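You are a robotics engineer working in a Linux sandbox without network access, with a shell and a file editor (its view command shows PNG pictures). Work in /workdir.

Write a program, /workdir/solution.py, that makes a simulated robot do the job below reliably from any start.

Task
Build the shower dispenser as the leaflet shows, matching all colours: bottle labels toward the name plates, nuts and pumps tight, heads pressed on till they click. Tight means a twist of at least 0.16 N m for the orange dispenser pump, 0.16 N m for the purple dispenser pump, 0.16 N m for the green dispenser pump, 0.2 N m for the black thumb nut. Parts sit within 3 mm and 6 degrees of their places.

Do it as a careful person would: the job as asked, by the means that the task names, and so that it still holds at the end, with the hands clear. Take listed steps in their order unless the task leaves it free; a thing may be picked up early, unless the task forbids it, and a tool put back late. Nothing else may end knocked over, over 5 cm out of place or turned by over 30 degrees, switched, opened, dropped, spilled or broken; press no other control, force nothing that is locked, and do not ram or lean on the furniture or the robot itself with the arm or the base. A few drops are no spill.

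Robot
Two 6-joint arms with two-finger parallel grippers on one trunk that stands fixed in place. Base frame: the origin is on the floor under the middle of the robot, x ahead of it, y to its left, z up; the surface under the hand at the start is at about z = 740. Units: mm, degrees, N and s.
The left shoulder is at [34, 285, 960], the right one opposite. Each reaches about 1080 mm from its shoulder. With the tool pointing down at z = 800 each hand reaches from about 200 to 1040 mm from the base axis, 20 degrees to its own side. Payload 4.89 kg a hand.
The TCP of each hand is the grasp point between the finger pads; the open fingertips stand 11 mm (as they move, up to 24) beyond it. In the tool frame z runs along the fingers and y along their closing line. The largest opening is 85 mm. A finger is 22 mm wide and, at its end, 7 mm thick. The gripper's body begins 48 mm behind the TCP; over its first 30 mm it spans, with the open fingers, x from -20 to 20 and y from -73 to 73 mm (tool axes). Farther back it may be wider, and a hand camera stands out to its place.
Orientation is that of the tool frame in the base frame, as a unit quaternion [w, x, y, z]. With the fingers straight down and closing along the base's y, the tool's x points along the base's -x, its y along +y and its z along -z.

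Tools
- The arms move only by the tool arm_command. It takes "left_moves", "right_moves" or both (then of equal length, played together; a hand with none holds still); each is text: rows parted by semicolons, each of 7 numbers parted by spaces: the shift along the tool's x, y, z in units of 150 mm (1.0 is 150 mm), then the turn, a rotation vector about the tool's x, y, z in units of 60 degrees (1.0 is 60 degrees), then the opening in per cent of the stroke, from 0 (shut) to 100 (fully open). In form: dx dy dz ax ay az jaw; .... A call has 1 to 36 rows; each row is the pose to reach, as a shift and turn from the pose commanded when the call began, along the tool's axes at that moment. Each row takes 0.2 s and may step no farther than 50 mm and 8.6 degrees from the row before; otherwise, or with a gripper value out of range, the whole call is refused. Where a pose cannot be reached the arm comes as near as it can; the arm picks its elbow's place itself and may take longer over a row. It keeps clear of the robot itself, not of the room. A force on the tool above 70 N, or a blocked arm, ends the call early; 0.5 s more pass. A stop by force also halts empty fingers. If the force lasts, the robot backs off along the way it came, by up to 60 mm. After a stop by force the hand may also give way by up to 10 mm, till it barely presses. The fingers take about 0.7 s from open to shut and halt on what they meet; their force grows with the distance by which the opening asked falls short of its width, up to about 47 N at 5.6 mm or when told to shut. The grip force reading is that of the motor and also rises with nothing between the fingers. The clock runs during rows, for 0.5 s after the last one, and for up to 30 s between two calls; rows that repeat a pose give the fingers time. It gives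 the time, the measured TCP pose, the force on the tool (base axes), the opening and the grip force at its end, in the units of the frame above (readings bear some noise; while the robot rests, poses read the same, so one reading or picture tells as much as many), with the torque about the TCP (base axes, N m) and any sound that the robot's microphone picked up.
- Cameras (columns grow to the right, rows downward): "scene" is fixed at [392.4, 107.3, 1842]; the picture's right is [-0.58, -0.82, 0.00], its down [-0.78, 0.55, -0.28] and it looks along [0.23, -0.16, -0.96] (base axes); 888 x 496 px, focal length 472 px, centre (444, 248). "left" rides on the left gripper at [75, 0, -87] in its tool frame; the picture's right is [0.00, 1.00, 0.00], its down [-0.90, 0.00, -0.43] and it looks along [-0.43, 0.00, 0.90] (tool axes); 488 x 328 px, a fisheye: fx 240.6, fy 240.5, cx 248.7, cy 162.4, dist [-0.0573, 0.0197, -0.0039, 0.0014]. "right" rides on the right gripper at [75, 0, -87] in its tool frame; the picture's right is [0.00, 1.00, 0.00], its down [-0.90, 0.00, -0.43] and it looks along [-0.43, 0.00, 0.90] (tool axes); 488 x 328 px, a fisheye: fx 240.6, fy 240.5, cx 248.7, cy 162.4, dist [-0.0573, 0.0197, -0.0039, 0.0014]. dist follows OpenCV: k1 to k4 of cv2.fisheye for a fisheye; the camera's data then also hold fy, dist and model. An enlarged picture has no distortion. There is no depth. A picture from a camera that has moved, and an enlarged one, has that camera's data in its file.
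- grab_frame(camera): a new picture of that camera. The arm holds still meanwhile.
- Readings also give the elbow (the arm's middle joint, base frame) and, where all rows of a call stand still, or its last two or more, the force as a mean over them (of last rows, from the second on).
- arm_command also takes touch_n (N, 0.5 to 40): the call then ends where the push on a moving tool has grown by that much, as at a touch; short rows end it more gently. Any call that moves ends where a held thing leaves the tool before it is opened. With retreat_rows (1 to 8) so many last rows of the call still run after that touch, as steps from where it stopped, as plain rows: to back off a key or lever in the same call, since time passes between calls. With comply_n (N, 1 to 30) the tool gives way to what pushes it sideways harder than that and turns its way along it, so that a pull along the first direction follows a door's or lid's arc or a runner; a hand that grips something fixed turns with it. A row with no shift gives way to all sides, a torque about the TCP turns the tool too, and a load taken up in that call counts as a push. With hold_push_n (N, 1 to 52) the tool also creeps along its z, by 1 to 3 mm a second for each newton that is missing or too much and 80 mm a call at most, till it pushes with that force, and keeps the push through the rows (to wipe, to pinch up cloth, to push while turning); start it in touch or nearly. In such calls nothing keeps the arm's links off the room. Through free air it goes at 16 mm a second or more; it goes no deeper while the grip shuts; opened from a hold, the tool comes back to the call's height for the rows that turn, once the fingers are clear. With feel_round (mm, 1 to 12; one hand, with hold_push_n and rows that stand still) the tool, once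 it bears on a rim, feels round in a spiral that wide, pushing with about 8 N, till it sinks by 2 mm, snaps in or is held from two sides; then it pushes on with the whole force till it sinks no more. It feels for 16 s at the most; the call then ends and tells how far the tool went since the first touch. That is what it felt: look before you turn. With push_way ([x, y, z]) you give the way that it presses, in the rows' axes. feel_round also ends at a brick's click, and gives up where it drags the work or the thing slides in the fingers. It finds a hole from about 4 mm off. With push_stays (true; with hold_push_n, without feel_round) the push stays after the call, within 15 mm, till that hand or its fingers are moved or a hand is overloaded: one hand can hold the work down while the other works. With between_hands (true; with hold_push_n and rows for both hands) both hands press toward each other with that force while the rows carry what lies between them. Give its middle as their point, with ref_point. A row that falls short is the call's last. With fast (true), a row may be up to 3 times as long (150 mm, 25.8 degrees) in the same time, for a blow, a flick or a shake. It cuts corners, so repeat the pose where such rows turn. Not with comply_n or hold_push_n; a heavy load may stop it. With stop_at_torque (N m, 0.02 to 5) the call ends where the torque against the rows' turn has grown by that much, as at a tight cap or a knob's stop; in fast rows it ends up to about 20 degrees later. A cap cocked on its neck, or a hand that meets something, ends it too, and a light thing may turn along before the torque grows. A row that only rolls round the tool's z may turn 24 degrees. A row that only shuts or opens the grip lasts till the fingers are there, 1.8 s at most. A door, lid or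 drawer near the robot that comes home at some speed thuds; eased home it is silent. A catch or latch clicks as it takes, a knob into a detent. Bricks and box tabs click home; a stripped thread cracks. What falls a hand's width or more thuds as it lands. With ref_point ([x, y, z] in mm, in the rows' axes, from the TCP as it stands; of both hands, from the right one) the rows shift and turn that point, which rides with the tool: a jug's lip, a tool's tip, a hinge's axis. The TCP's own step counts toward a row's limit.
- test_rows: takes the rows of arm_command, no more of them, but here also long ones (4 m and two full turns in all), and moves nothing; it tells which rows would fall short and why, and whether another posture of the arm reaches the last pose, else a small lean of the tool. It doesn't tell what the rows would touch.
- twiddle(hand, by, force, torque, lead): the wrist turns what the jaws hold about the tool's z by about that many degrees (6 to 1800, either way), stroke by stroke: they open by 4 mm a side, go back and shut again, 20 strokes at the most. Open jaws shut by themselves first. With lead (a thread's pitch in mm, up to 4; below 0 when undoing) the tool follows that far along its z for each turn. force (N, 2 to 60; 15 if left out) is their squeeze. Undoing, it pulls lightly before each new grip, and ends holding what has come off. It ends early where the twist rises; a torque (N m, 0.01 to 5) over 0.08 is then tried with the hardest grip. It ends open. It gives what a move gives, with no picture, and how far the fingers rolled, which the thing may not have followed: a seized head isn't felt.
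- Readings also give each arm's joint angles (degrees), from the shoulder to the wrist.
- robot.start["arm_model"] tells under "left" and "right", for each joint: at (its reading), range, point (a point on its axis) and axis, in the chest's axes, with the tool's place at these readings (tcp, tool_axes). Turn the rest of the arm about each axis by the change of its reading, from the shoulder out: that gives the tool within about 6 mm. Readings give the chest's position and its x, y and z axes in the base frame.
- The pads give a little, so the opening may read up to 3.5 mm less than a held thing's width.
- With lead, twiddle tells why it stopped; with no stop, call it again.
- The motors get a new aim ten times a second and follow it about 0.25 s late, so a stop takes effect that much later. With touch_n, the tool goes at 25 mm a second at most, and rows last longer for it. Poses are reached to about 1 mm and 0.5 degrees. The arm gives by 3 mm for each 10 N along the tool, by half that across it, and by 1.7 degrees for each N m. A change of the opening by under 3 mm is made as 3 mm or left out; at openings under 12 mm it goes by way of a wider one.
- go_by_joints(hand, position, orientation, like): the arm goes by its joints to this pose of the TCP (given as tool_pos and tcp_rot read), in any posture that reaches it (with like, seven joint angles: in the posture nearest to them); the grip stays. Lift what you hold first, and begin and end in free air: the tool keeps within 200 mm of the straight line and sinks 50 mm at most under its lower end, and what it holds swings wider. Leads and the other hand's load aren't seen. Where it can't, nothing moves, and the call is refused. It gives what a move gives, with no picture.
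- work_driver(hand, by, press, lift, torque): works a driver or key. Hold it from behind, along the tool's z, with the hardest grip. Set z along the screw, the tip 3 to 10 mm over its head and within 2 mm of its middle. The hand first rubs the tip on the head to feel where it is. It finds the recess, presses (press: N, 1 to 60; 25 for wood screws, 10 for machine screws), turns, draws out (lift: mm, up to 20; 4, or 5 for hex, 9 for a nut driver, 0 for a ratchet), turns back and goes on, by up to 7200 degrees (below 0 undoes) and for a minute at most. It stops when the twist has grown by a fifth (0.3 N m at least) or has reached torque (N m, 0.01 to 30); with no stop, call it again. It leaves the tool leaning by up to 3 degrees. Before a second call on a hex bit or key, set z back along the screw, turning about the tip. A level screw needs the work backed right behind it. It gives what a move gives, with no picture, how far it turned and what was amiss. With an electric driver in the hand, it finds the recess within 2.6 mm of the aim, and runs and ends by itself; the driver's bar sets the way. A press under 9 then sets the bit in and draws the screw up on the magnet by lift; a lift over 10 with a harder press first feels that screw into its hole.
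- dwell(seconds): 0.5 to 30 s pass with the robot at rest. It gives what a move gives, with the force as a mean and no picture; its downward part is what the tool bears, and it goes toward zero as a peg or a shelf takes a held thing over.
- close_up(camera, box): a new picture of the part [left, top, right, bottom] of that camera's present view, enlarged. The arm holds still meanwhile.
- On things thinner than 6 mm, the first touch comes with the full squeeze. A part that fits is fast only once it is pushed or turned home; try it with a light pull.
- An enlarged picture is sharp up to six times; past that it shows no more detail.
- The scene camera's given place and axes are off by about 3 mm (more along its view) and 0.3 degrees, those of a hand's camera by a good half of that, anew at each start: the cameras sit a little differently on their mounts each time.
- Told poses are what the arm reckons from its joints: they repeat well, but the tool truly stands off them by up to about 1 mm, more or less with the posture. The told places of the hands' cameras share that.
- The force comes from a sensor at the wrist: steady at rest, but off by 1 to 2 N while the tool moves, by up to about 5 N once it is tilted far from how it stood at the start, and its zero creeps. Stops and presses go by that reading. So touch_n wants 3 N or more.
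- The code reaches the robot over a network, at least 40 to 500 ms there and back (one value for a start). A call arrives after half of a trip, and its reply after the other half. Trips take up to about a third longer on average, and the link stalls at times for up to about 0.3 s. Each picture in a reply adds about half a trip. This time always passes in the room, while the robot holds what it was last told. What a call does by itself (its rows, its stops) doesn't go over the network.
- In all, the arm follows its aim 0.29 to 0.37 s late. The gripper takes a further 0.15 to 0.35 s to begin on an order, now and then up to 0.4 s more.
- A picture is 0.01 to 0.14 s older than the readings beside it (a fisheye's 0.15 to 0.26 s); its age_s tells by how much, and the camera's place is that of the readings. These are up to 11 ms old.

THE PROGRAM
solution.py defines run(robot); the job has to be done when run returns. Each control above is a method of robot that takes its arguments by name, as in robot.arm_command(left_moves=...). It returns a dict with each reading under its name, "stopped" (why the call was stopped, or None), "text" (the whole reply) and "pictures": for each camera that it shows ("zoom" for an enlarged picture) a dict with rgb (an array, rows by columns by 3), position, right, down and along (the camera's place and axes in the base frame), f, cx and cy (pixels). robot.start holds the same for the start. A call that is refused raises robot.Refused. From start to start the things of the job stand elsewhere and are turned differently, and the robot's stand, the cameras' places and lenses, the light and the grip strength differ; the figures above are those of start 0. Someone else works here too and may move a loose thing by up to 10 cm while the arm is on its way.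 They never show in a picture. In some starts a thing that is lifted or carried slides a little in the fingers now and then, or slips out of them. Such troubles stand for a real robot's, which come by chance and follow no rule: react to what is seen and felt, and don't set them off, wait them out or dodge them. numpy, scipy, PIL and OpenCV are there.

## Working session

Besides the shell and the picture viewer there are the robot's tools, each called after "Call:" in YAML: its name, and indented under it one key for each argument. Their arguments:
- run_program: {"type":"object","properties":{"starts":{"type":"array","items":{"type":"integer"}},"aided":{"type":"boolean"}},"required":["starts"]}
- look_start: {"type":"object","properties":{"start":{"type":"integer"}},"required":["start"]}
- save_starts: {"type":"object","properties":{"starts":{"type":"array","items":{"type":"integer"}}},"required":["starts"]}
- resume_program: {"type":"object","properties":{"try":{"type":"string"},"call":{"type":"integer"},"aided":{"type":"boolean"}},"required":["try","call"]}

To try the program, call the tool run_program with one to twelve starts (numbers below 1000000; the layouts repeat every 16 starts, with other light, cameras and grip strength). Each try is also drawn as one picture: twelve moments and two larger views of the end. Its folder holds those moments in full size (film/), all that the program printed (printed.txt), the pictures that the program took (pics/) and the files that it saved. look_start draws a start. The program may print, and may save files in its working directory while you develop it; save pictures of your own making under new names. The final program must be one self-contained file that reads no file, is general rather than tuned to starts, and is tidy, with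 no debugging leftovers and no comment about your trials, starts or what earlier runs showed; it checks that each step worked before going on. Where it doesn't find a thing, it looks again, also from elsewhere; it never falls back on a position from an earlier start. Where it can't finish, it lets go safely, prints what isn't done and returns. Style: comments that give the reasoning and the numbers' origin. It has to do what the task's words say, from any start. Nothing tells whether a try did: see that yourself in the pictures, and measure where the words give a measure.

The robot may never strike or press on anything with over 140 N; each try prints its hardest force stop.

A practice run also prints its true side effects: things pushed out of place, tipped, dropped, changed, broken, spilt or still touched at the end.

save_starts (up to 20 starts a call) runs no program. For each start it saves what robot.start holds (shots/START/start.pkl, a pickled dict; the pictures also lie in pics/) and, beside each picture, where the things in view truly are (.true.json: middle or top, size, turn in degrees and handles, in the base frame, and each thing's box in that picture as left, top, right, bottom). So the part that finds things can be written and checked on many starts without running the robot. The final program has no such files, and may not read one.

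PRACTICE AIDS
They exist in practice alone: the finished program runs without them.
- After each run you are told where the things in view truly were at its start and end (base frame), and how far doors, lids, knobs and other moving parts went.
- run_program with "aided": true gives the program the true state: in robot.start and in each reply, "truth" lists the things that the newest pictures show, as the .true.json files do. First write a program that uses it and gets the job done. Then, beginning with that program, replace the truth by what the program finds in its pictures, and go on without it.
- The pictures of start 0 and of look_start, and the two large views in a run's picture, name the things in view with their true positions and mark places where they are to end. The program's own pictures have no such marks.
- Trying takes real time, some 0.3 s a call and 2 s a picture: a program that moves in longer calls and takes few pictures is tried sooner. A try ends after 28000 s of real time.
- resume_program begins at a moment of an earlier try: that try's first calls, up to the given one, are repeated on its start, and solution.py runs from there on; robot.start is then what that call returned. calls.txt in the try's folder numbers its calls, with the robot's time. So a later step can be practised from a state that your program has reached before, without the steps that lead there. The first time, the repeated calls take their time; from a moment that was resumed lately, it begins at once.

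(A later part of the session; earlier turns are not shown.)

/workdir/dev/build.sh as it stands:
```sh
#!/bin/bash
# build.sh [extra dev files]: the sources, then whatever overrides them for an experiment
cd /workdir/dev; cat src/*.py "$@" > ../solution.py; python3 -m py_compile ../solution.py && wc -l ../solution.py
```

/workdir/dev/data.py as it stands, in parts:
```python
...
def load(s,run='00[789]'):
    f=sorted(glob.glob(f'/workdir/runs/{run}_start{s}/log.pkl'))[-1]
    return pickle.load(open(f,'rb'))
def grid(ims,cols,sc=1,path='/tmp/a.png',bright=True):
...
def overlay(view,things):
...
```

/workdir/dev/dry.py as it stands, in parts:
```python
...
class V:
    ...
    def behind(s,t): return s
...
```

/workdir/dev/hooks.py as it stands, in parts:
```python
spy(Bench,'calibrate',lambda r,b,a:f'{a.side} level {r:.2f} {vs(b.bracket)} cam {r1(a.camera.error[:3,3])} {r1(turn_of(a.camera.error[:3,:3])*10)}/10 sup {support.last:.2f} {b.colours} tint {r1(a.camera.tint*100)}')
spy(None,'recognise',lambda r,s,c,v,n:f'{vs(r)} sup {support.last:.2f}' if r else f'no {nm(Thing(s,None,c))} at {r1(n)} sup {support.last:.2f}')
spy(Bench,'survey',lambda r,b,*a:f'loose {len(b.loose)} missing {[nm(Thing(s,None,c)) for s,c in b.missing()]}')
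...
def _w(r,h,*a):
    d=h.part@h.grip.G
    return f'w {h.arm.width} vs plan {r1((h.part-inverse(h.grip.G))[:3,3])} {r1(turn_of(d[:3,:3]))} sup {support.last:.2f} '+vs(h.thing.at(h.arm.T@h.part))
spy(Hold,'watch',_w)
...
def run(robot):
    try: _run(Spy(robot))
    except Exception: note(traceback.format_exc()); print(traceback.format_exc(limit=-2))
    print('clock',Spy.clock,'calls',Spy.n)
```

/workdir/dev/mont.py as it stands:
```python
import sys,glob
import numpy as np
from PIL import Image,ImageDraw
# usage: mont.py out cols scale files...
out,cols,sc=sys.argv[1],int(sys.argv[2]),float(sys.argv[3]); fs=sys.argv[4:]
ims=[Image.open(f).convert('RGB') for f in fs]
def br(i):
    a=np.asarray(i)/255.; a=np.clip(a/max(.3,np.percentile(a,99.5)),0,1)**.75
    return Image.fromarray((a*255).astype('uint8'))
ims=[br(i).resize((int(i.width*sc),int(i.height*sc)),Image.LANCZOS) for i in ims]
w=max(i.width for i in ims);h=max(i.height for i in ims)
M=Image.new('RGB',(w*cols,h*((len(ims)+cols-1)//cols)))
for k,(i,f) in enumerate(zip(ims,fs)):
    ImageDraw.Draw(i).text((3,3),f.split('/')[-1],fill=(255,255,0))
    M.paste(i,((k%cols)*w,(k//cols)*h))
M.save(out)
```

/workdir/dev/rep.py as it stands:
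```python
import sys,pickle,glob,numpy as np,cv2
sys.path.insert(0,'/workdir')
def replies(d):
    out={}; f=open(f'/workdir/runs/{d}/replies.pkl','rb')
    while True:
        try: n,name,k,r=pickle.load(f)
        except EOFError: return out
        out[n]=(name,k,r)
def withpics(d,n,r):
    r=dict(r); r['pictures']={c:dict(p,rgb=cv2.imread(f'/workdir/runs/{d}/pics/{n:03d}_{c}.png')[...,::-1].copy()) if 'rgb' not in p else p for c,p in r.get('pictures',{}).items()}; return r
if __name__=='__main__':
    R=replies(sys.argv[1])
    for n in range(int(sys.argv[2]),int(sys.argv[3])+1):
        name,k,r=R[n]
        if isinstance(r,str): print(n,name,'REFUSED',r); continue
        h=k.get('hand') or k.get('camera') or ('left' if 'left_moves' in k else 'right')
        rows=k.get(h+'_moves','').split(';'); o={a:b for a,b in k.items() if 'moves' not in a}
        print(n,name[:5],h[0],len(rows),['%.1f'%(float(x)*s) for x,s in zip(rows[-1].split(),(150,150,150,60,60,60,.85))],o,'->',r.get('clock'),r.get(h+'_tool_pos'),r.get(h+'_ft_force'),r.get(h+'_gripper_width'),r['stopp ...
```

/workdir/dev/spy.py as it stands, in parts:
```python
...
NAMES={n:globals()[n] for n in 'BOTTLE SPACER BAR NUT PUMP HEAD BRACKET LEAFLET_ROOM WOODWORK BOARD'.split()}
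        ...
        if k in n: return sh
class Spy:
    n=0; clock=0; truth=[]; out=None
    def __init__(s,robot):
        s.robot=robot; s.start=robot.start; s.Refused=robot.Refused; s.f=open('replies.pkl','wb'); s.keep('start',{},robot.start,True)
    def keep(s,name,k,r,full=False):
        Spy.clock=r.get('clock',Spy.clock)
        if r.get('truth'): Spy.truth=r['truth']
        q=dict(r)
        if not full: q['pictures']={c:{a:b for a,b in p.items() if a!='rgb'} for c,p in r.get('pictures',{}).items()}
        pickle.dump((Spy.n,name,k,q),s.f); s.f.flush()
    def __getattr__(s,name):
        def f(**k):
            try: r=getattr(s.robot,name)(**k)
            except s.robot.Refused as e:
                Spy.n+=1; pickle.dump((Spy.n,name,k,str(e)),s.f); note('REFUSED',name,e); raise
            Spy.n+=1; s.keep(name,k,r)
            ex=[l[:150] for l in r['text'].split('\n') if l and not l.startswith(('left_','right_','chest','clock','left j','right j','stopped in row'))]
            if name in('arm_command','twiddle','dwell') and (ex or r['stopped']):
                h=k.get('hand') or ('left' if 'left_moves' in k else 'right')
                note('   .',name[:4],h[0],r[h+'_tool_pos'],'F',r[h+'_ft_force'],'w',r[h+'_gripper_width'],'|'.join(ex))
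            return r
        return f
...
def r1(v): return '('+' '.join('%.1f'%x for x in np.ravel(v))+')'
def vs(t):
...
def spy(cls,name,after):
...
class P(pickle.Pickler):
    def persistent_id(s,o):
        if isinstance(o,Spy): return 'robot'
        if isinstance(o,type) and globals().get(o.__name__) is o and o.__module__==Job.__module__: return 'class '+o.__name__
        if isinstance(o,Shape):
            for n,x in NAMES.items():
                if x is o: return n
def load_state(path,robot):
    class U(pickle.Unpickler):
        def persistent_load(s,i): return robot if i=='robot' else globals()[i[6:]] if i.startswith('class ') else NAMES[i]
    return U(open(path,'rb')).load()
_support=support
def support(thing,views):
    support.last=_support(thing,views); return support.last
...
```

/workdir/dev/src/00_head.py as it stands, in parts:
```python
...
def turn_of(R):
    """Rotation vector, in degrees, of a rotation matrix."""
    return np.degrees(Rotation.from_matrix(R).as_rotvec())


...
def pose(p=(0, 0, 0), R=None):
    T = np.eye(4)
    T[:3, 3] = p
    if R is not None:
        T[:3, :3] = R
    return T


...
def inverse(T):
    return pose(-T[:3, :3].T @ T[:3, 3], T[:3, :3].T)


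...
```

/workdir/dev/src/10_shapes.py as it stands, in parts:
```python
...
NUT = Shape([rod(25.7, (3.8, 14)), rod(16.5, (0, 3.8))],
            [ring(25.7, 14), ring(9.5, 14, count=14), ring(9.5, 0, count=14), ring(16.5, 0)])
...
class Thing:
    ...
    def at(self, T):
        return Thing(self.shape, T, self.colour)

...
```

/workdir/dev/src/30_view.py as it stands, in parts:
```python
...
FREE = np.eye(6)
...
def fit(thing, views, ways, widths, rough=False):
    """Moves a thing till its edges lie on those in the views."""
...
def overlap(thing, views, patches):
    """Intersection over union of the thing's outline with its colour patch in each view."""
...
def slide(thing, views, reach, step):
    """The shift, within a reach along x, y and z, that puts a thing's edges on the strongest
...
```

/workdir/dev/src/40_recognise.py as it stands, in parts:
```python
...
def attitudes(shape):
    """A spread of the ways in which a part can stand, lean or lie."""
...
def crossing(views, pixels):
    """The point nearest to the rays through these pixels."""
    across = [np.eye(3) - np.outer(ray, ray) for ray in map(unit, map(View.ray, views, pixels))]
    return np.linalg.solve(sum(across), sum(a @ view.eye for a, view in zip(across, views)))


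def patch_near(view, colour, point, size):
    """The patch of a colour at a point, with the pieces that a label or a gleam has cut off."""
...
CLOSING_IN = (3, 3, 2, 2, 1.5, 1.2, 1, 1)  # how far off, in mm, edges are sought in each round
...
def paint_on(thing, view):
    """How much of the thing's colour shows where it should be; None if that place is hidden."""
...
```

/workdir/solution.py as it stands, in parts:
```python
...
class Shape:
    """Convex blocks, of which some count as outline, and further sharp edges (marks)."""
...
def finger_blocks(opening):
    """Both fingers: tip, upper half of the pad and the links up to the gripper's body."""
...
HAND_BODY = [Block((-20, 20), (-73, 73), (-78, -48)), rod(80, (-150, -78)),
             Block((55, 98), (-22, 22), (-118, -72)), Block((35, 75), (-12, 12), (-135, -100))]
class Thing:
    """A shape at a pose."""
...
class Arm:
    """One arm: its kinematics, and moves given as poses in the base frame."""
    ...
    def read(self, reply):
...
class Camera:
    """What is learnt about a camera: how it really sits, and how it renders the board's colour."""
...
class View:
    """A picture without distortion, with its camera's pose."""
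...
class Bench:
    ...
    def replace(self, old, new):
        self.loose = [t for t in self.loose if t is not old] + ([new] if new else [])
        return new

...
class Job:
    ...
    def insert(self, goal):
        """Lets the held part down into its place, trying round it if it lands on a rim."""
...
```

```bash
cd /workdir; awk '$1>=203 && $1<=241' runs/010_start4/dev.txt | cut -c1-200 | grep -v watch | head -24; ls runs/010_start1/pics | grep png | awk -F_ '$1>=274 && $1<=305' | tr '\n' ' '; ls runs/010_start11/pics | grep png | awk -F_ '$1>=266 && $1<=275' | tr '\n' ' '
python3 dev/mont.py /tmp/a.png 4 0.6 runs/010_start1/pics/{275,277,296,298}_zoom.png runs/010_start11/pics/{268,270,273,275}_zoom.png
```

```text
 205    511    . arm_ l [729.1, -132.2, 961.7] F [0.4, -1.0, 1.8] w 14.8 
 205    511 lower 110.6 F (0.4 -1.0 1.8)
 209    517    . arm_ l [727.9, -133.7, 961.8] F [1.0, -1.3, 1.2] w 14.8 
 209    517 lower 110.6 F (1.0 -1.3 1.2)
 213    523    . arm_ l [729.1, -134.7, 961.4] F [0.9, -0.8, 0.5] w 14.8 
 213    523 lower 109.8 F (0.9 -0.8 0.5)
 217    529    . arm_ l [730.0, -134.9, 940.5] F [1.2, -2.3, 1.8] w 14.8 
 217    529 lower 89.1 F (1.2 -2.3 1.8)
 221    535    . arm_ l [731.7, -135.9, 942.8] F [-1.5, -4.1, 0.5] w 14.1 
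 221    535 lower 90.8 F (-1.5 -4.1 0.5)
 225    540    . arm_ l [731.3, -134.4, 946.3] F [-1.1, -4.3, 0.2] w 14.1 
 225    540 lower 93.2 F (-1.1 -4.3 0.2)
 229    546    . arm_ l [730.8, -133.1, 948.8] F [0.6, -2.6, 0.6] w 14.1 
 229    546 lower 95.5 F (0.6 -2.6 0.6)
 233    552    . arm_ l [729.2, -135.5, 948.5] F [1.5, -4.0, 1.0] w 14.1 
 233    552 lower 92.7 F (1.5 -4.0 1.0)
 237    558    . arm_ l [728.1, -140.3, 945.8] F [3.7, -3.9, -1.6] w 14.1 
 237    558 lower 89.7 F (3.7 -3.9 -1.6)
 239    559   ! lower the left arm cannot go that way
 239    559   ! insert the left arm cannot go that way
 241    564 ===== right spacer
 241    564   ! survey no way for the left arm
 241    564 ===== right spacer
 241    564   ! survey no way for the left arm
274_zoom.png 276_zoom.png 280_zoom.png 282_zoom.png 295_zoom.png 297_zoom.png 300_zoom.png 302_zoom.png 304_zoom.png 268_zoom.png 270_zoom.png 272_zoom.png 274_zoom.png Traceback (most recent call last):
  File "/workdir/dev/mont.py", line 6, in <module>
    ims=[Image.open(f).convert('RGB') for f in fs]
         ~~~~~~~~~~^^^
    fp = builtins.open(filename, "rb")
FileNotFoundError: [Errno 2] No such file or directory: 'runs/010_start1/pics/275_zoom.png'
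```

View /tmp/a.png

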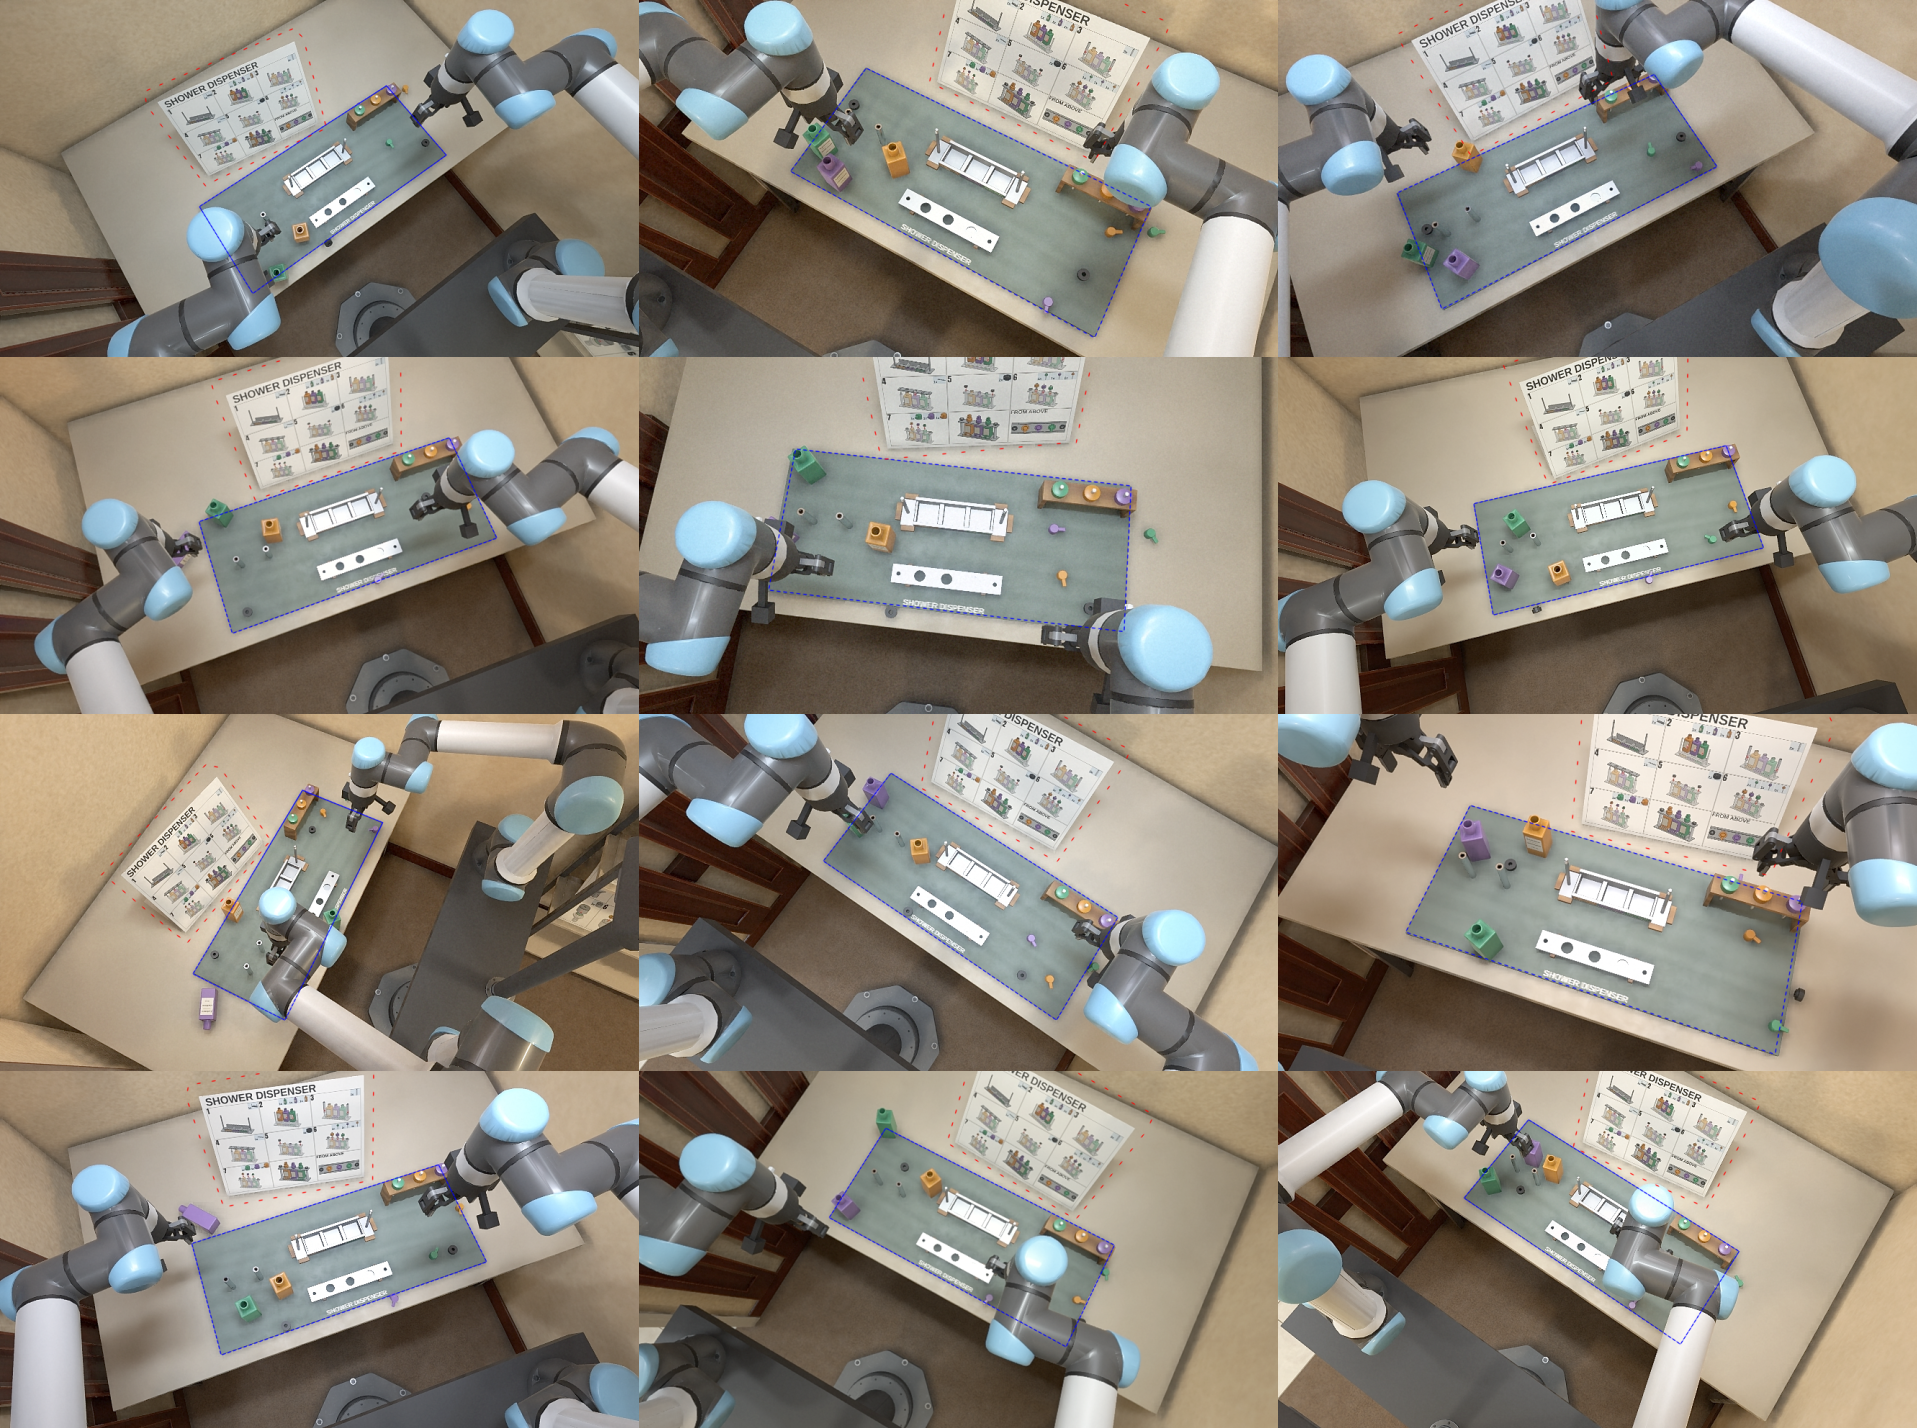

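```bash
cd /workdir; sed -n '1,8p;272,277p' runs/010_start1/calls.txt; ls runs/010_start1/pics | grep png | head -8 | tr '\n' ' '; python3 dev/rep.py 010_start1 1 6 | cut -c1-100;  python3 dev/rep.py 010_start1 273 277 | cut -c1-100; grep REFUSED runs/010*/dev.txt | head -3
python3 dev/mont.py /tmp/a.png 4 0.6 runs/010_start1/pics/{274,276,295,297}_zoom.png runs/010_start11/pics/{268,270,272,274}_zoom.png
```

```text
1 3.2 s arm_command
2 7.0 s arm_command
3 7.3 s grab_frame
4 12.2 s arm_command
5 12.5 s close_up
6 17.1 s arm_command
7 17.4 s close_up
8 23.0 s arm_command
272 796.8 s close_up
273 802.2 s arm_command
274 805.7 s arm_command
275 806.0 s close_up
276 810.1 s arm_command
277 810.4 s close_up
000_left.png 000_right.png 000_scene.png 004_scene.png 006_zoom.png 009_zoom.png 013_zoom.png 016_zoom.png 1 arm_c l 12 ['196.3', '177.2', '-79.2', '0.0', '0.0', '0.0', '85.0'] {} -> 3.2 [330.1, 370.2, 1099.
2 arm_c r 15 ['378.3', '-70.1', '-84.7', '0.0', '0.0', '0.0', '85.0'] {} -> 7.0 [330.2, -369.8, 1100
3 grab_ s 1 [] {'camera': 'scene'} -> None None None None 
4 arm_c l 17 ['-178.7', '-410.1', '140.9', '0.0', '0.0', '-0.4', '85.0'] {} -> 12.2 [509.0, -39.9, 9
5 close l 1 [] {'camera': 'left', 'box': [139, 118, 357, 277]} -> None None None None 
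6 arm_c l 18 ['-99.9', '39.8', '0.1', '0.0', '0.0', '90.1', '85.0'] {} -> 17.1 [608.6, 0.6, 959.5] [
273 arm_c l 13 ['290.5', '9.8', '51.5', '-0.2', '-12.3', '0.0', '85.0'] {} -> 802.2 [330.3, 369.7, 1
274 arm_c r 13 ['-269.4', '15.1', '192.8', '0.1', '0.0', '-0.1', '85.0'] {} -> 805.7 [600.0, -355.3,
275 close r 1 [] {'camera': 'right', 'box': [203, 127, 296, 209]} -> None None None None 
276 arm_c r 15 ['-169.0', '58.5', '0.3', '-0.2', '0.1', '44.9', '85.0'] {} -> 810.1 [768.8, -296.3, 
277 close r 1 [] {'camera': 'right', 'box': [106, 57, 169, 129]} -> None None None None 
```

View /tmp/a.png

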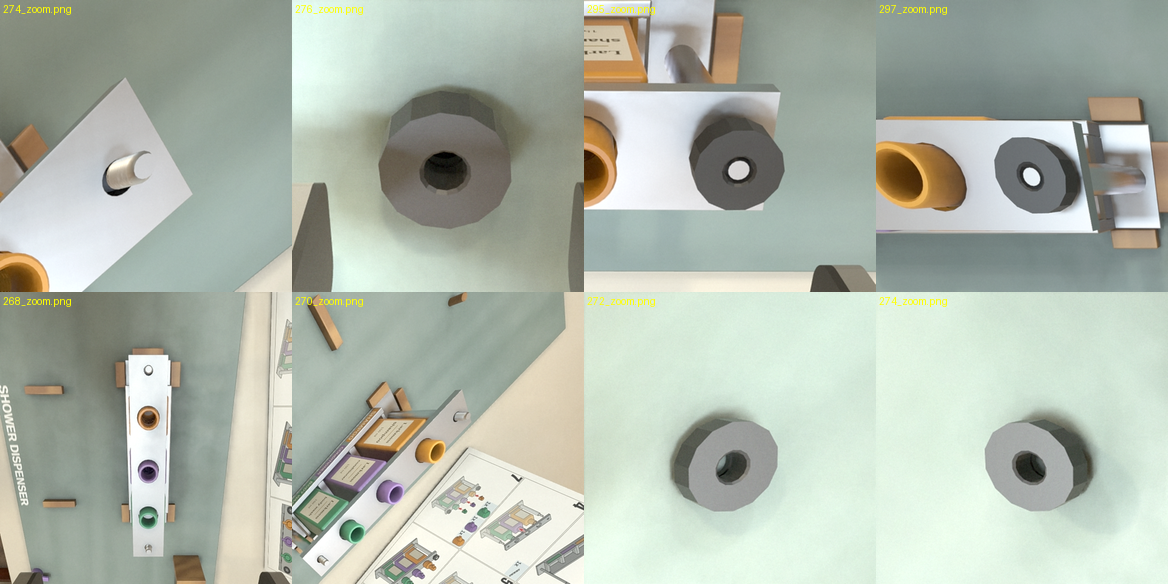

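```bash
cd /workdir/dev; python3 - <<'EOF'
s=open('spy.py').read()
s=s.replace("    n=0; clock=0;","    n=0; pics=0; clock=0;")
s=s.replace("            Spy.n+=1; s.keep(name,k,r)\n","""            Spy.n+=1
            for p in r.get('pictures',{}).values(): p['k']=Spy.pics; Spy.pics+=1
            s.keep(name,k,r)
            if Spy.clock>LIMIT and not hasattr(Spy,'over'): Spy.over=1; raise TimeoutError
""")
s=s.replace("class Spy:","LIMIT=2700\nclass Spy:")
s=s.replace("        if isinstance(o,Spy): return 'robot'\n","""        if isinstance(o,Spy): return 'robot'
        if isinstance(o,View): return ('view',o.meta,o.camera.error.copy(),o.camera.tint.copy(),[(t.T,t.shape.blocks[0].centre[1]*2-8) for t in o.hand],np.minimum(o.depth[2::4,2::4],6e4).astype('f2'))
""")
s=s[:s.index("def load_state")]+'''def unpickler(f,robot=None,folder=None):
    class U(pickle.Unpickler):
        def persistent_load(s,i):
            if i[0]=='view':
                _,meta,err,tint,hand,depth=i; c=Camera(); c.error,c.tint=err,tint
                files=sorted((x for x in os.listdir(folder+'/pics') if x.endswith('png') and not x.startswith('000_')),key=lambda x:int(x.split('_')[0]))
                v=View(dict(meta,rgb=cv2.imread(f"{folder}/pics/{files[meta['k']]}")[...,::-1].copy()),c,[Thing(Shape(finger_blocks(w)+HAND_BODY[:1]),T) for T,w in hand])
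                v.depth=cv2.resize(depth.astype('f4'),v.light.shape[::-1],interpolation=cv2.INTER_NEAREST); v.file=files[meta['k']]; return v
            return robot if i=='robot' else globals()[i[6:]] if i.startswith('class ') else NAMES[i]
    return U(f)
_init=View.__init__
def _vi(self,picture,*a): _init(self,picture,*a); self.meta={k:v for k,v in picture.items() if k!='rgb'}
View.__init__=_vi
_look=Arm.look
def _lk(self,points): Spy.view=_look(self,points); return Spy.view
Arm.look=_lk
def case(kind,*data):
    with open(f'case_{kind}_{Spy.n:04d}_{len(case.seen)}.pkl','wb') as f: P(f).dump((Spy.truth,*data))
    case.seen.append(kind)
case.seen=[]
'''+s[s.index("_support=support"):]
open('spy.py','w').write(s)
h=open('hooks.py').read()
h=h.replace("spy(None,'recognise',lambda r,s,c,v,n:f'{vs(r)} sup","spy(None,'recognise',lambda r,s,c,v,n:case('rec',s,c,v,n,r) or f'{vs(r)} sup")
h=h.replace("    d=h.part@h.grip.G\n","    d=h.part@h.grip.G; case('watch',h.thing,h.grip,h.arm.T,h.part,Spy.view)\n")
open('hooks.py','w').write(h)
EOF
cat > replay.py <<'EOF'
"""replay.py RUN [upto]: runs ../solution.py on the recorded replies, in /tmp/replay/RUN"""
import sys,os,glob,cv2
sys.path.insert(0,'/workdir/dev'); from rep import replies
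d=sys.argv[1]; upto=int(sys.argv[2]) if len(sys.argv)>2 else 10**6
R=replies(d); files=sorted((x for x in os.listdir(f'/workdir/runs/{d}/pics') if x.endswith('png') and not x.startswith('000_')),key=lambda x:int(x.split('_')[0]))
os.makedirs(f'/tmp/replay/{d}',exist_ok=True); os.chdir(f'/tmp/replay/{d}')
if not os.path.exists('pics'): os.symlink(f'/workdir/runs/{d}/pics','pics')
class Fake:
    class Refused(Exception): pass
    start=R[0][2]; n=0; k=0
    def __getattr__(s,name):
        def f(**k):
            s.n+=1
            if s.n>min(upto,len(R)-1): sys.exit()
            nm,kk,r=R[s.n]
            if nm!=name: print('diverged at',s.n); sys.exit()
            if isinstance(r,str): raise s.Refused(r)
            for p in r.get('pictures',{}).values(): p['rgb']=cv2.imread('pics/'+files[s.k])[...,::-1].copy(); s.k+=1
            return r
        return f
import solution; solution.run(Fake())
EOF
cat > cases.py <<'EOF'
import sys,glob,os
sys.path.insert(0,'/workdir')
import solution as S
from solution import *
from data import grid,overlay
def cases(kind,pat='*'):
    for f in sorted(glob.glob(f'/workdir/runs/{pat}/case_{kind}_*.pkl')):
        c=S.unpickler(open(f,'rb'),None,os.path.dirname(f)).load(); S.Spy.truth=c[0]
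        yield (f.split('/')[-2]+':'+f.split('_')[-2],*c[1:])
EOF
./build.sh spy.py hooks.py
(python3 replay.py 010_start11 475 >/dev/null &); python3 replay.py 010_start1 510 | tail -1;  python3 replay.py 010_start4 | tail -1; sleep 30; for d in 010_start1 010_start4 010_start11; do cp /tmp/replay/$d/case_* ../runs/$d/; tail -1 /tmp/replay/$d/dev.txt | cut -c1-100; done; ls ../runs/010*/case* | wc -l
```

```text
1901 ../solution.py
right nut: it is not to be found
clock 564.4 calls 241
 504   1446 ===== right nut

 473   1671 ===== orange head
104
```

```bash
cd /workdir/dev; cat > /tmp/t20.py <<'EOF'
import sys; sys.path.insert(0,'/workdir/dev')
from cases import *
ims=[]
for tag,shape,col,views,near,r in cases('rec','010*'):
    if shape is not NUT: continue
    patches=[patch_near(v,col,near,shape.radius+25) for v in views]
    if any(p is None for p in patches): print(tag,'nopatch'); continue
    middle=crossing(views,[np.argwhere(p).mean(0)[::-1] for p in patches])
    gs=[Thing(shape,pose(middle-R@shape.bulk,R),col) for R in attitudes(shape)]
    sl=sorted((slide(g,views,(4.5,4.5,9),1.5) for g in gs),key=lambda s:-s[1])
    gs=[fit(g,views,FREE,CLOSING_IN) for g,_ in sl[:16]]
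    b=max(gs,key=lambda g:support(g,views)+.3*overlap(g,views,patches))
    print(tag,bool(r),'sup %.2f'%support(b,views),[round(support(b,[v]),2) for v in views],'ov %.2f'%overlap(b,views,patches),[round(paint_on(b,v) or -1,2) for v in views],vs(b)[:110])
    if not r and len(ims)<16 and tag[-4:] in('0064','0073','0275','0277','0281','0287','0298','0389'):
        for v,p in zip(views,patches):
            im=overlay(v,[b]); im[p]=im[p]//2+np.array([0,90,0],'u1'); ims.append(im)
grid(ims,6,.5,bright=False)
EOF
python3 /tmp/t20.py
```

```text
010_start1:0065 True sup 0.67 [0.67, 0.66] ov 0.70 [1.0, 0.99] bla-nut (689.5 309.9 755.5) yaw 151.1 tilt 0.4 | err (0.5 -0.1 -0.5) ttilt 0
010_start1:0070 True sup 0.64 [0.66, 0.62] ov 0.78 [0.99, 0.94] bla-nut (575.0 -355.3 755.5) yaw -168.6 tilt 0.7 | err (-0.0 -0.3 -0.5) ttilt 0
010_start1:0228 True sup 0.67 [0.66, 0.67] ov 0.71 [1.0, 0.99] bla-nut (689.8 310.3 755.8) yaw 98.9 tilt 0.3 | err (0.8 0.3 -0.2) ttilt 0
010_start1:0257 True sup 0.64 [0.66, 0.63] ov 0.77 [0.99, 0.95] bla-nut (574.8 -355.4 755.2) yaw 134.7 tilt 0.7 | err (-0.2 -0.4 -0.8) ttilt 0
010_start11:0069 True sup 0.65 [0.66, 0.64] ov 0.81 [0.99, 0.95] bla-nut (586.2 269.1 756.9) yaw -141.3 tilt 0.2 | err (0.2 0.1 0.9) ttilt 0
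010_start11:0231 True sup 0.68 [0.68, 0.69] ov 0.88 [0.98, 0.99] bla-nut (586.4 269.0 756.1) yaw -80.9 tilt 1.5 | err (0.4 0.0 0.1) ttilt 0
010_start11:0294 True sup 0.70 [0.71, 0.68] ov 0.88 [0.98, 0.99] bla-nut (618.1 -354.5 755.7) yaw 106.5 tilt 0.3 | err (0.1 -0.5 -0.3) ttilt 0
010_start11:0298 True sup 0.69 [0.67, 0.72] ov 0.87 [0.99, 0.98] bla-nut (618.2 -354.4 755.3) yaw 80.9 tilt 0.5 | err (0.2 -0.4 -0.7) ttilt 0
010_start4:0065 True sup 0.71 [0.71, 0.7] ov 0.78 [0.99, 0.9] bla-nut (506.7 71.9 747.0) yaw -172.2 tilt 0.4 | err (-0.3 0.9 -0.0) ttilt 0
010_start4:0070 True sup 0.64 [0.65, 0.63] ov 0.80 [0.99, 0.97] bla-nut (563.5 -352.0 755.6) yaw -44.5 tilt 0.6 | err (-0.5 0.0 -0.4) ttilt 0Traceback (most recent call last):
  File "/tmp/t20.py", line 17, in <module>
    grid(ims,6,.5,bright=False)
    ~~~~^^^^^^^^^^^^^^^^^^^^^^^
  File "/workdir/dev/data.py", line 10, in grid
    h=max(i.shape[0] for i in out);w=max(i.shape[1] for i in out)
ValueError: max() iterable argument is empty
```

View /tmp/a.png

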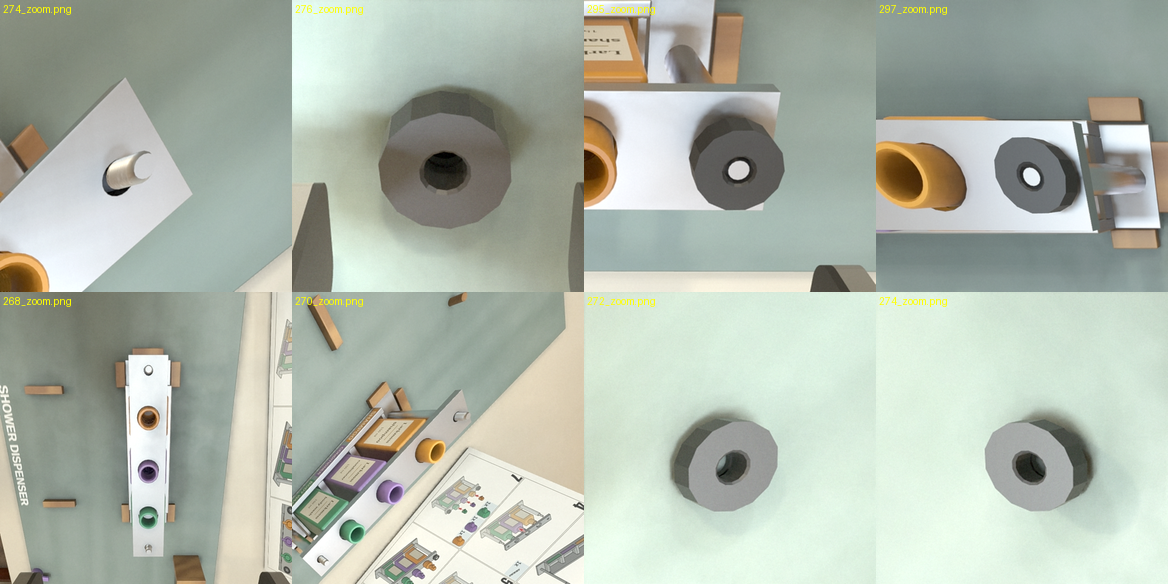

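```bash
cd /workdir/dev; sed -i "s/case('rec',s,c,v,n,r) or f'{vs(r)} sup {support.last:.2f}' if r else f'no {nm(Thing(s,None,c))} at {r1(n)} sup {support.last:.2f}')/case('rec',s,c,v,n,r) or (f'{vs(r)} sup {support.last:.2f}' if r else f'no {nm(Thing(s,None,c))} at {r1(n)} sup {support.last:.2f}'))/" hooks.py; ./build.sh spy.py hooks.py; rm -rf /tmp/replay/010_start1/case* /tmp/replay/010_start11/case* ../runs/010_start1/case* ../runs/010_start11/case*
python3 replay.py 010_start11 475 >/dev/null & python3 replay.py 010_start1 510 | tail -1; wait; for d in 010_start1 010_start11; do cp /tmp/replay/$d/case_* ../runs/$d/; done; python3 /tmp/t20.py | grep -v True
```

```text
1901 ../solution.py
right nut: it is not to be found
010_start1:0277 False sup 0.63 [0.63, 0.62] ov 0.53 [0.99, 0.93] bla-nut (652.1 -353.9 755.4) yaw -166.6 tilt 0.3 | err (0.1 0.1 -0.6) ttilt 0
010_start1:0281 False sup 0.43 [0.41, 0.47] ov 0.34 [-1, -1] bla-nut (761.5 -423.5 742.6) yaw -94.5 tilt 79.1 | err (109.5 -69.5 -13.4) ttilt 0
010_start1:0287 False sup 0.36 [0.45, 0.25] ov 0.07 [0.32, 0.25] bla-nut (692.9 -409.7 812.1) yaw -89.5 tilt 77.4 | err (40.9 -55.7 56.1) ttilt 0
010_start1:0298 False sup 0.61 [0.6, 0.61] ov 0.00 [-1, -1] bla-nut (482.6 -10.9 740.3) yaw 148.0 tilt 152.7 | err (-197.4 -74.9 -123.7) ttilt 0
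010_start1:0305 False sup 0.64 [0.57, 0.7] ov 0.00 [-1, -1] bla-nut (482.6 -36.6 736.1) yaw 63.4 tilt 136.4 | err (-197.4 -100.6 -127.9) ttilt 0
010_start1:0329 False sup 0.63 [0.64, 0.62] ov 0.53 [0.99, 0.94] bla-nut (652.2 -354.0 755.5) yaw -169.0 tilt 0.3 | err (0.2 0.0 -0.5) ttilt 0
010_start1:0353 False sup 0.63 [0.64, 0.63] ov 0.51 [0.99, 0.95] bla-nut (652.4 -354.0 755.2) yaw -173.1 tilt 0.2 | err (0.4 0.0 -0.8) ttilt 0
010_start1:0357 False sup 0.43 [0.45, 0.41] ov 0.34 [-1, -1] bla-nut (761.2 -419.7 743.7) yaw -84.2 tilt 104.2 | err (109.2 -65.7 -12.3) ttilt 0
010_start1:0361 False sup 0.58 [0.58, 0.59] ov 0.00 [-1, -1] bla-nut (480.5 -27.8 736.5) yaw -2.1 tilt 47.9 | err (-199.5 -91.8 -127.5) ttilt 0
010_start1:0365 False sup 0.22 [0.2, 0.24] ov 0.57 [0.73, -1] bla-nut (749.4 -397.4 752.3) yaw -176.7 tilt 78.4 | err (97.4 -43.4 -3.7) ttilt 0
010_start1:0371 False sup 0.31 [0.31, 0.3] ov 0.20 [0.5, 0.22] bla-nut (686.6 -400.2 799.9) yaw 165.2 tilt 121.0 | err (34.6 -46.2 43.9) ttilt 0
010_start1:0382 False sup 0.60 [0.6, 0.6] ov 0.01 [-1, -1] bla-nut (482.3 -10.6 740.9) yaw 140.1 tilt 147.9 | err (-197.7 -74.6 -123.1) ttilt 0
010_start1:0389 False sup 0.47 [0.53, 0.42] ov 0.23 [0.53, 0.61] bla-nut (476.2 -24.4 752.8) yaw -19.1 tilt 63.3 | err (-203.8 -88.4 -111.2) ttilt 0
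010_start1:0413 False sup 0.63 [0.65, 0.62] ov 0.51 [0.99, 0.96] bla-nut (652.5 -353.8 755.1) yaw -168.5 tilt 0.2 | err (0.5 0.2 -0.9) ttilt 0
010_start1:0437 False sup 0.63 [0.64, 0.62] ov 0.55 [0.99, 0.94] bla-nut (652.4 -353.8 755.4) yaw -158.6 tilt 0.4 | err (0.4 0.2 -0.6) ttilt 0
010_start1:0442 False sup 0.60 [0.54, 0.67] ov 0.00 [-1, -1] bla-nut (483.2 -13.4 739.1) yaw -139.5 tilt 146.9 | err (-196.8 -77.4 -124.9) ttilt 0
010_start1:0447 False sup 0.29 [0.28, 0.29] ov 0.50 [0.65, 0.39] bla-nut (698.7 -413.5 780.7) yaw 11.5 tilt 63.0 | err (46.7 -59.5 24.7) ttilt 0
010_start1:0453 False sup 0.29 [0.3, 0.27] ov 0.15 [0.48, 0.2] bla-nut (687.5 -398.3 799.2) yaw 166.4 tilt 122.1 | err (35.5 -44.3 43.2) ttilt 0
010_start1:0464 False sup 0.66 [0.59, 0.71] ov 0.00 [-1, -1] bla-nut (483.7 -11.1 736.5) yaw -149.6 tilt 155.2 | err (-196.3 -75.1 -127.5) ttilt 0
010_start1:0471 False sup 0.71 [0.68, 0.75] ov 0.00 [-1, -1] bla-nut (481.2 -35.1 736.2) yaw -11.6 tilt 40.5 | err (-198.8 -99.1 -127.8) ttilt 0
010_start1:0495 False sup 0.63 [0.64, 0.62] ov 0.51 [0.99, 0.94] bla-nut (652.4 -353.9 755.1) yaw -173.0 tilt 0.5 | err (0.4 0.1 -0.9) ttilt 0
010_start11:0064 False sup 0.55 [0.37, 0.76] ov 0.55 [0.51, 1.0] bla-nut (620.5 -349.5 747.5) yaw -168.4 tilt 4.6 | err (2.5 4.5 -8.5) ttilt 0
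010_start11:0073 False sup 0.00 [0.0, 0.0] ov 0.00 [-1, -1] bla-nut (481.4 42.1 719.4) yaw 0.0 tilt 0.0 | err (-104.6 -226.9 -36.6) ttilt 0
010_start11:0270 False sup 0.66 [0.69, 0.64] ov 0.50 [0.99, 0.98] bla-nut (618.3 -354.2 755.7) yaw 62.1 tilt 1.0 | err (0.3 -0.2 -0.3) ttilt 0
010_start11:0275 False sup 0.77 [0.77, 0.0] ov 0.00 [-1, -1] bla-nut (479.2 55.7 734.2) yaw -20.0 tilt 165.5 | err (-200.8 -59.3 -129.8) ttilt 0
```

```bash
cd /workdir/dev; cat > /tmp/t21.py <<'EOF'
import sys; sys.path.insert(0,'/workdir/dev')
from cases import *
ims=[];last=None
for tag,thing,grip,T,part,view in cases('watch','010*'):
    v=[view.behind([])]
    new=last is None or not np.allclose(last[0].T,thing.T)
    if new: last=(thing,part); p0=part
    t=thing.at(T@p0)
    ways=np.zeros((6,3)); ways[:3,0],ways[:3,1],ways[3:,2]=T[:3,0],T[:3,2],T[:3,1]
    f=fit(t,v,ways,(1.5,1,1,.8)); d=inverse(T)@f.T
    if new: f0=d
    if not new and 'start1:' not in tag: print(tag,nm(thing),'sup at first fit %.2f'%support(thing.at(T@f0),v),'refit %.2f'%support(f,v),r1((d-f0)[[0,2],3]),r1(turn_of(d[:3,:3]@f0[:3,:3].T)[1]),'| chosen %.2f'%support(thing.at(T@part@inverse(p0)@f0),v),r1((part-p0)[[0,2],3]))
    if tag in('010_start4:0189','010_start4:0191','010_start11:0216','010_start11:0218','010_start11:0112','010_start11:0114','010_start11:0241','010_start11:0243','010_start11:0336','010_start11:0338','010_start11:0438','010_start11:0441'): ims.append(overlay(v[0],[f]))
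    if tag=='010_start4:0191': break
grid(ims,6,.62,bright=False)
EOF
python3 /tmp/t21.py
```

```text
010_start11:0089 ora-bottle sup at first fit 0.72 refit 0.73 (-0.2 -0.2) (-0.0) | chosen 0.74 (-0.1 -0.2)
010_start11:0114 pur-bottle sup at first fit 0.71 refit 0.69 (0.6 0.7) (0.5) | chosen 0.72 (-0.8 0.9)
010_start11:0140 gre-bottle sup at first fit 0.75 refit 0.70 (0.2 0.8) (0.9) | chosen 0.74 (0.1 0.9)
010_start11:0165 -spacer sup at first fit 0.80 refit 0.80 (-0.2 -0.0) (0.2) | chosen 0.81 (0.9 -0.4)
010_start11:0190 -spacer sup at first fit 0.79 refit 0.79 (0.2 0.1) (-0.0) | chosen 0.79 (0.3 -0.1)
010_start11:0218 -bar sup at first fit 0.81 refit 0.81 (0.2 -0.3) (-0.1) | chosen 0.81 (0.2 -0.3)
010_start11:0243 bla-nut sup at first fit 0.64 refit 0.71 (0.3 0.4) (-0.2) | chosen 0.72 (0.3 0.4)
010_start11:0310 bla-nut sup at first fit 0.73 refit 0.73 (0.1 0.1) (0.1) | chosen 0.73 (0.1 0.1)
010_start11:0338 ora-pump sup at first fit 0.71 refit 0.70 (0.3 0.3) (0.2) | chosen 0.70 (0.2 0.3)
010_start11:0364 pur-pump sup at first fit 0.72 refit 0.72 (-0.2 0.6) (0.7) | chosen 0.72 (-0.2 0.6)
010_start11:0390 gre-pump sup at first fit 0.73 refit 0.72 (0.1 0.4) (0.4) | chosen 0.72 (0.1 0.4)
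010_start11:0416 ora-head sup at first fit 0.75 refit 0.75 (0.0 0.6) (0.3) | chosen 0.76 (-0.0 0.6)
010_start11:0441 pur-head sup at first fit 0.72 refit 0.74 (0.4 0.2) (-0.0) | chosen 0.74 (0.4 0.2)
010_start11:0466 gre-head sup at first fit 0.72 refit 0.73 (-0.4 0.1) (-0.8) | chosen 0.73 (-0.4 0.2)
010_start4:0089 ora-bottle sup at first fit 0.74 refit 0.74 (-0.5 0.1) (-0.1) | chosen 0.74 (-0.5 0.1)
010_start4:0114 pur-bottle sup at first fit 0.75 refit 0.74 (-0.0 -0.1) (-0.3) | chosen 0.74 (-0.1 -0.1)
010_start4:0141 gre-bottle sup at first fit 0.66 refit 0.67 (-0.3 0.9) (0.6) | chosen 0.66 (-0.5 1.7)
010_start4:0166 -spacer sup at first fit 0.84 refit 0.85 (0.0 -0.4) (-0.1) | chosen 0.85 (0.0 -0.4)
010_start4:0191 -spacer sup at first fit 0.77 refit 0.80 (-0.9 5.4) (2.9) | chosen 0.80 (-1.1 5.9)
```

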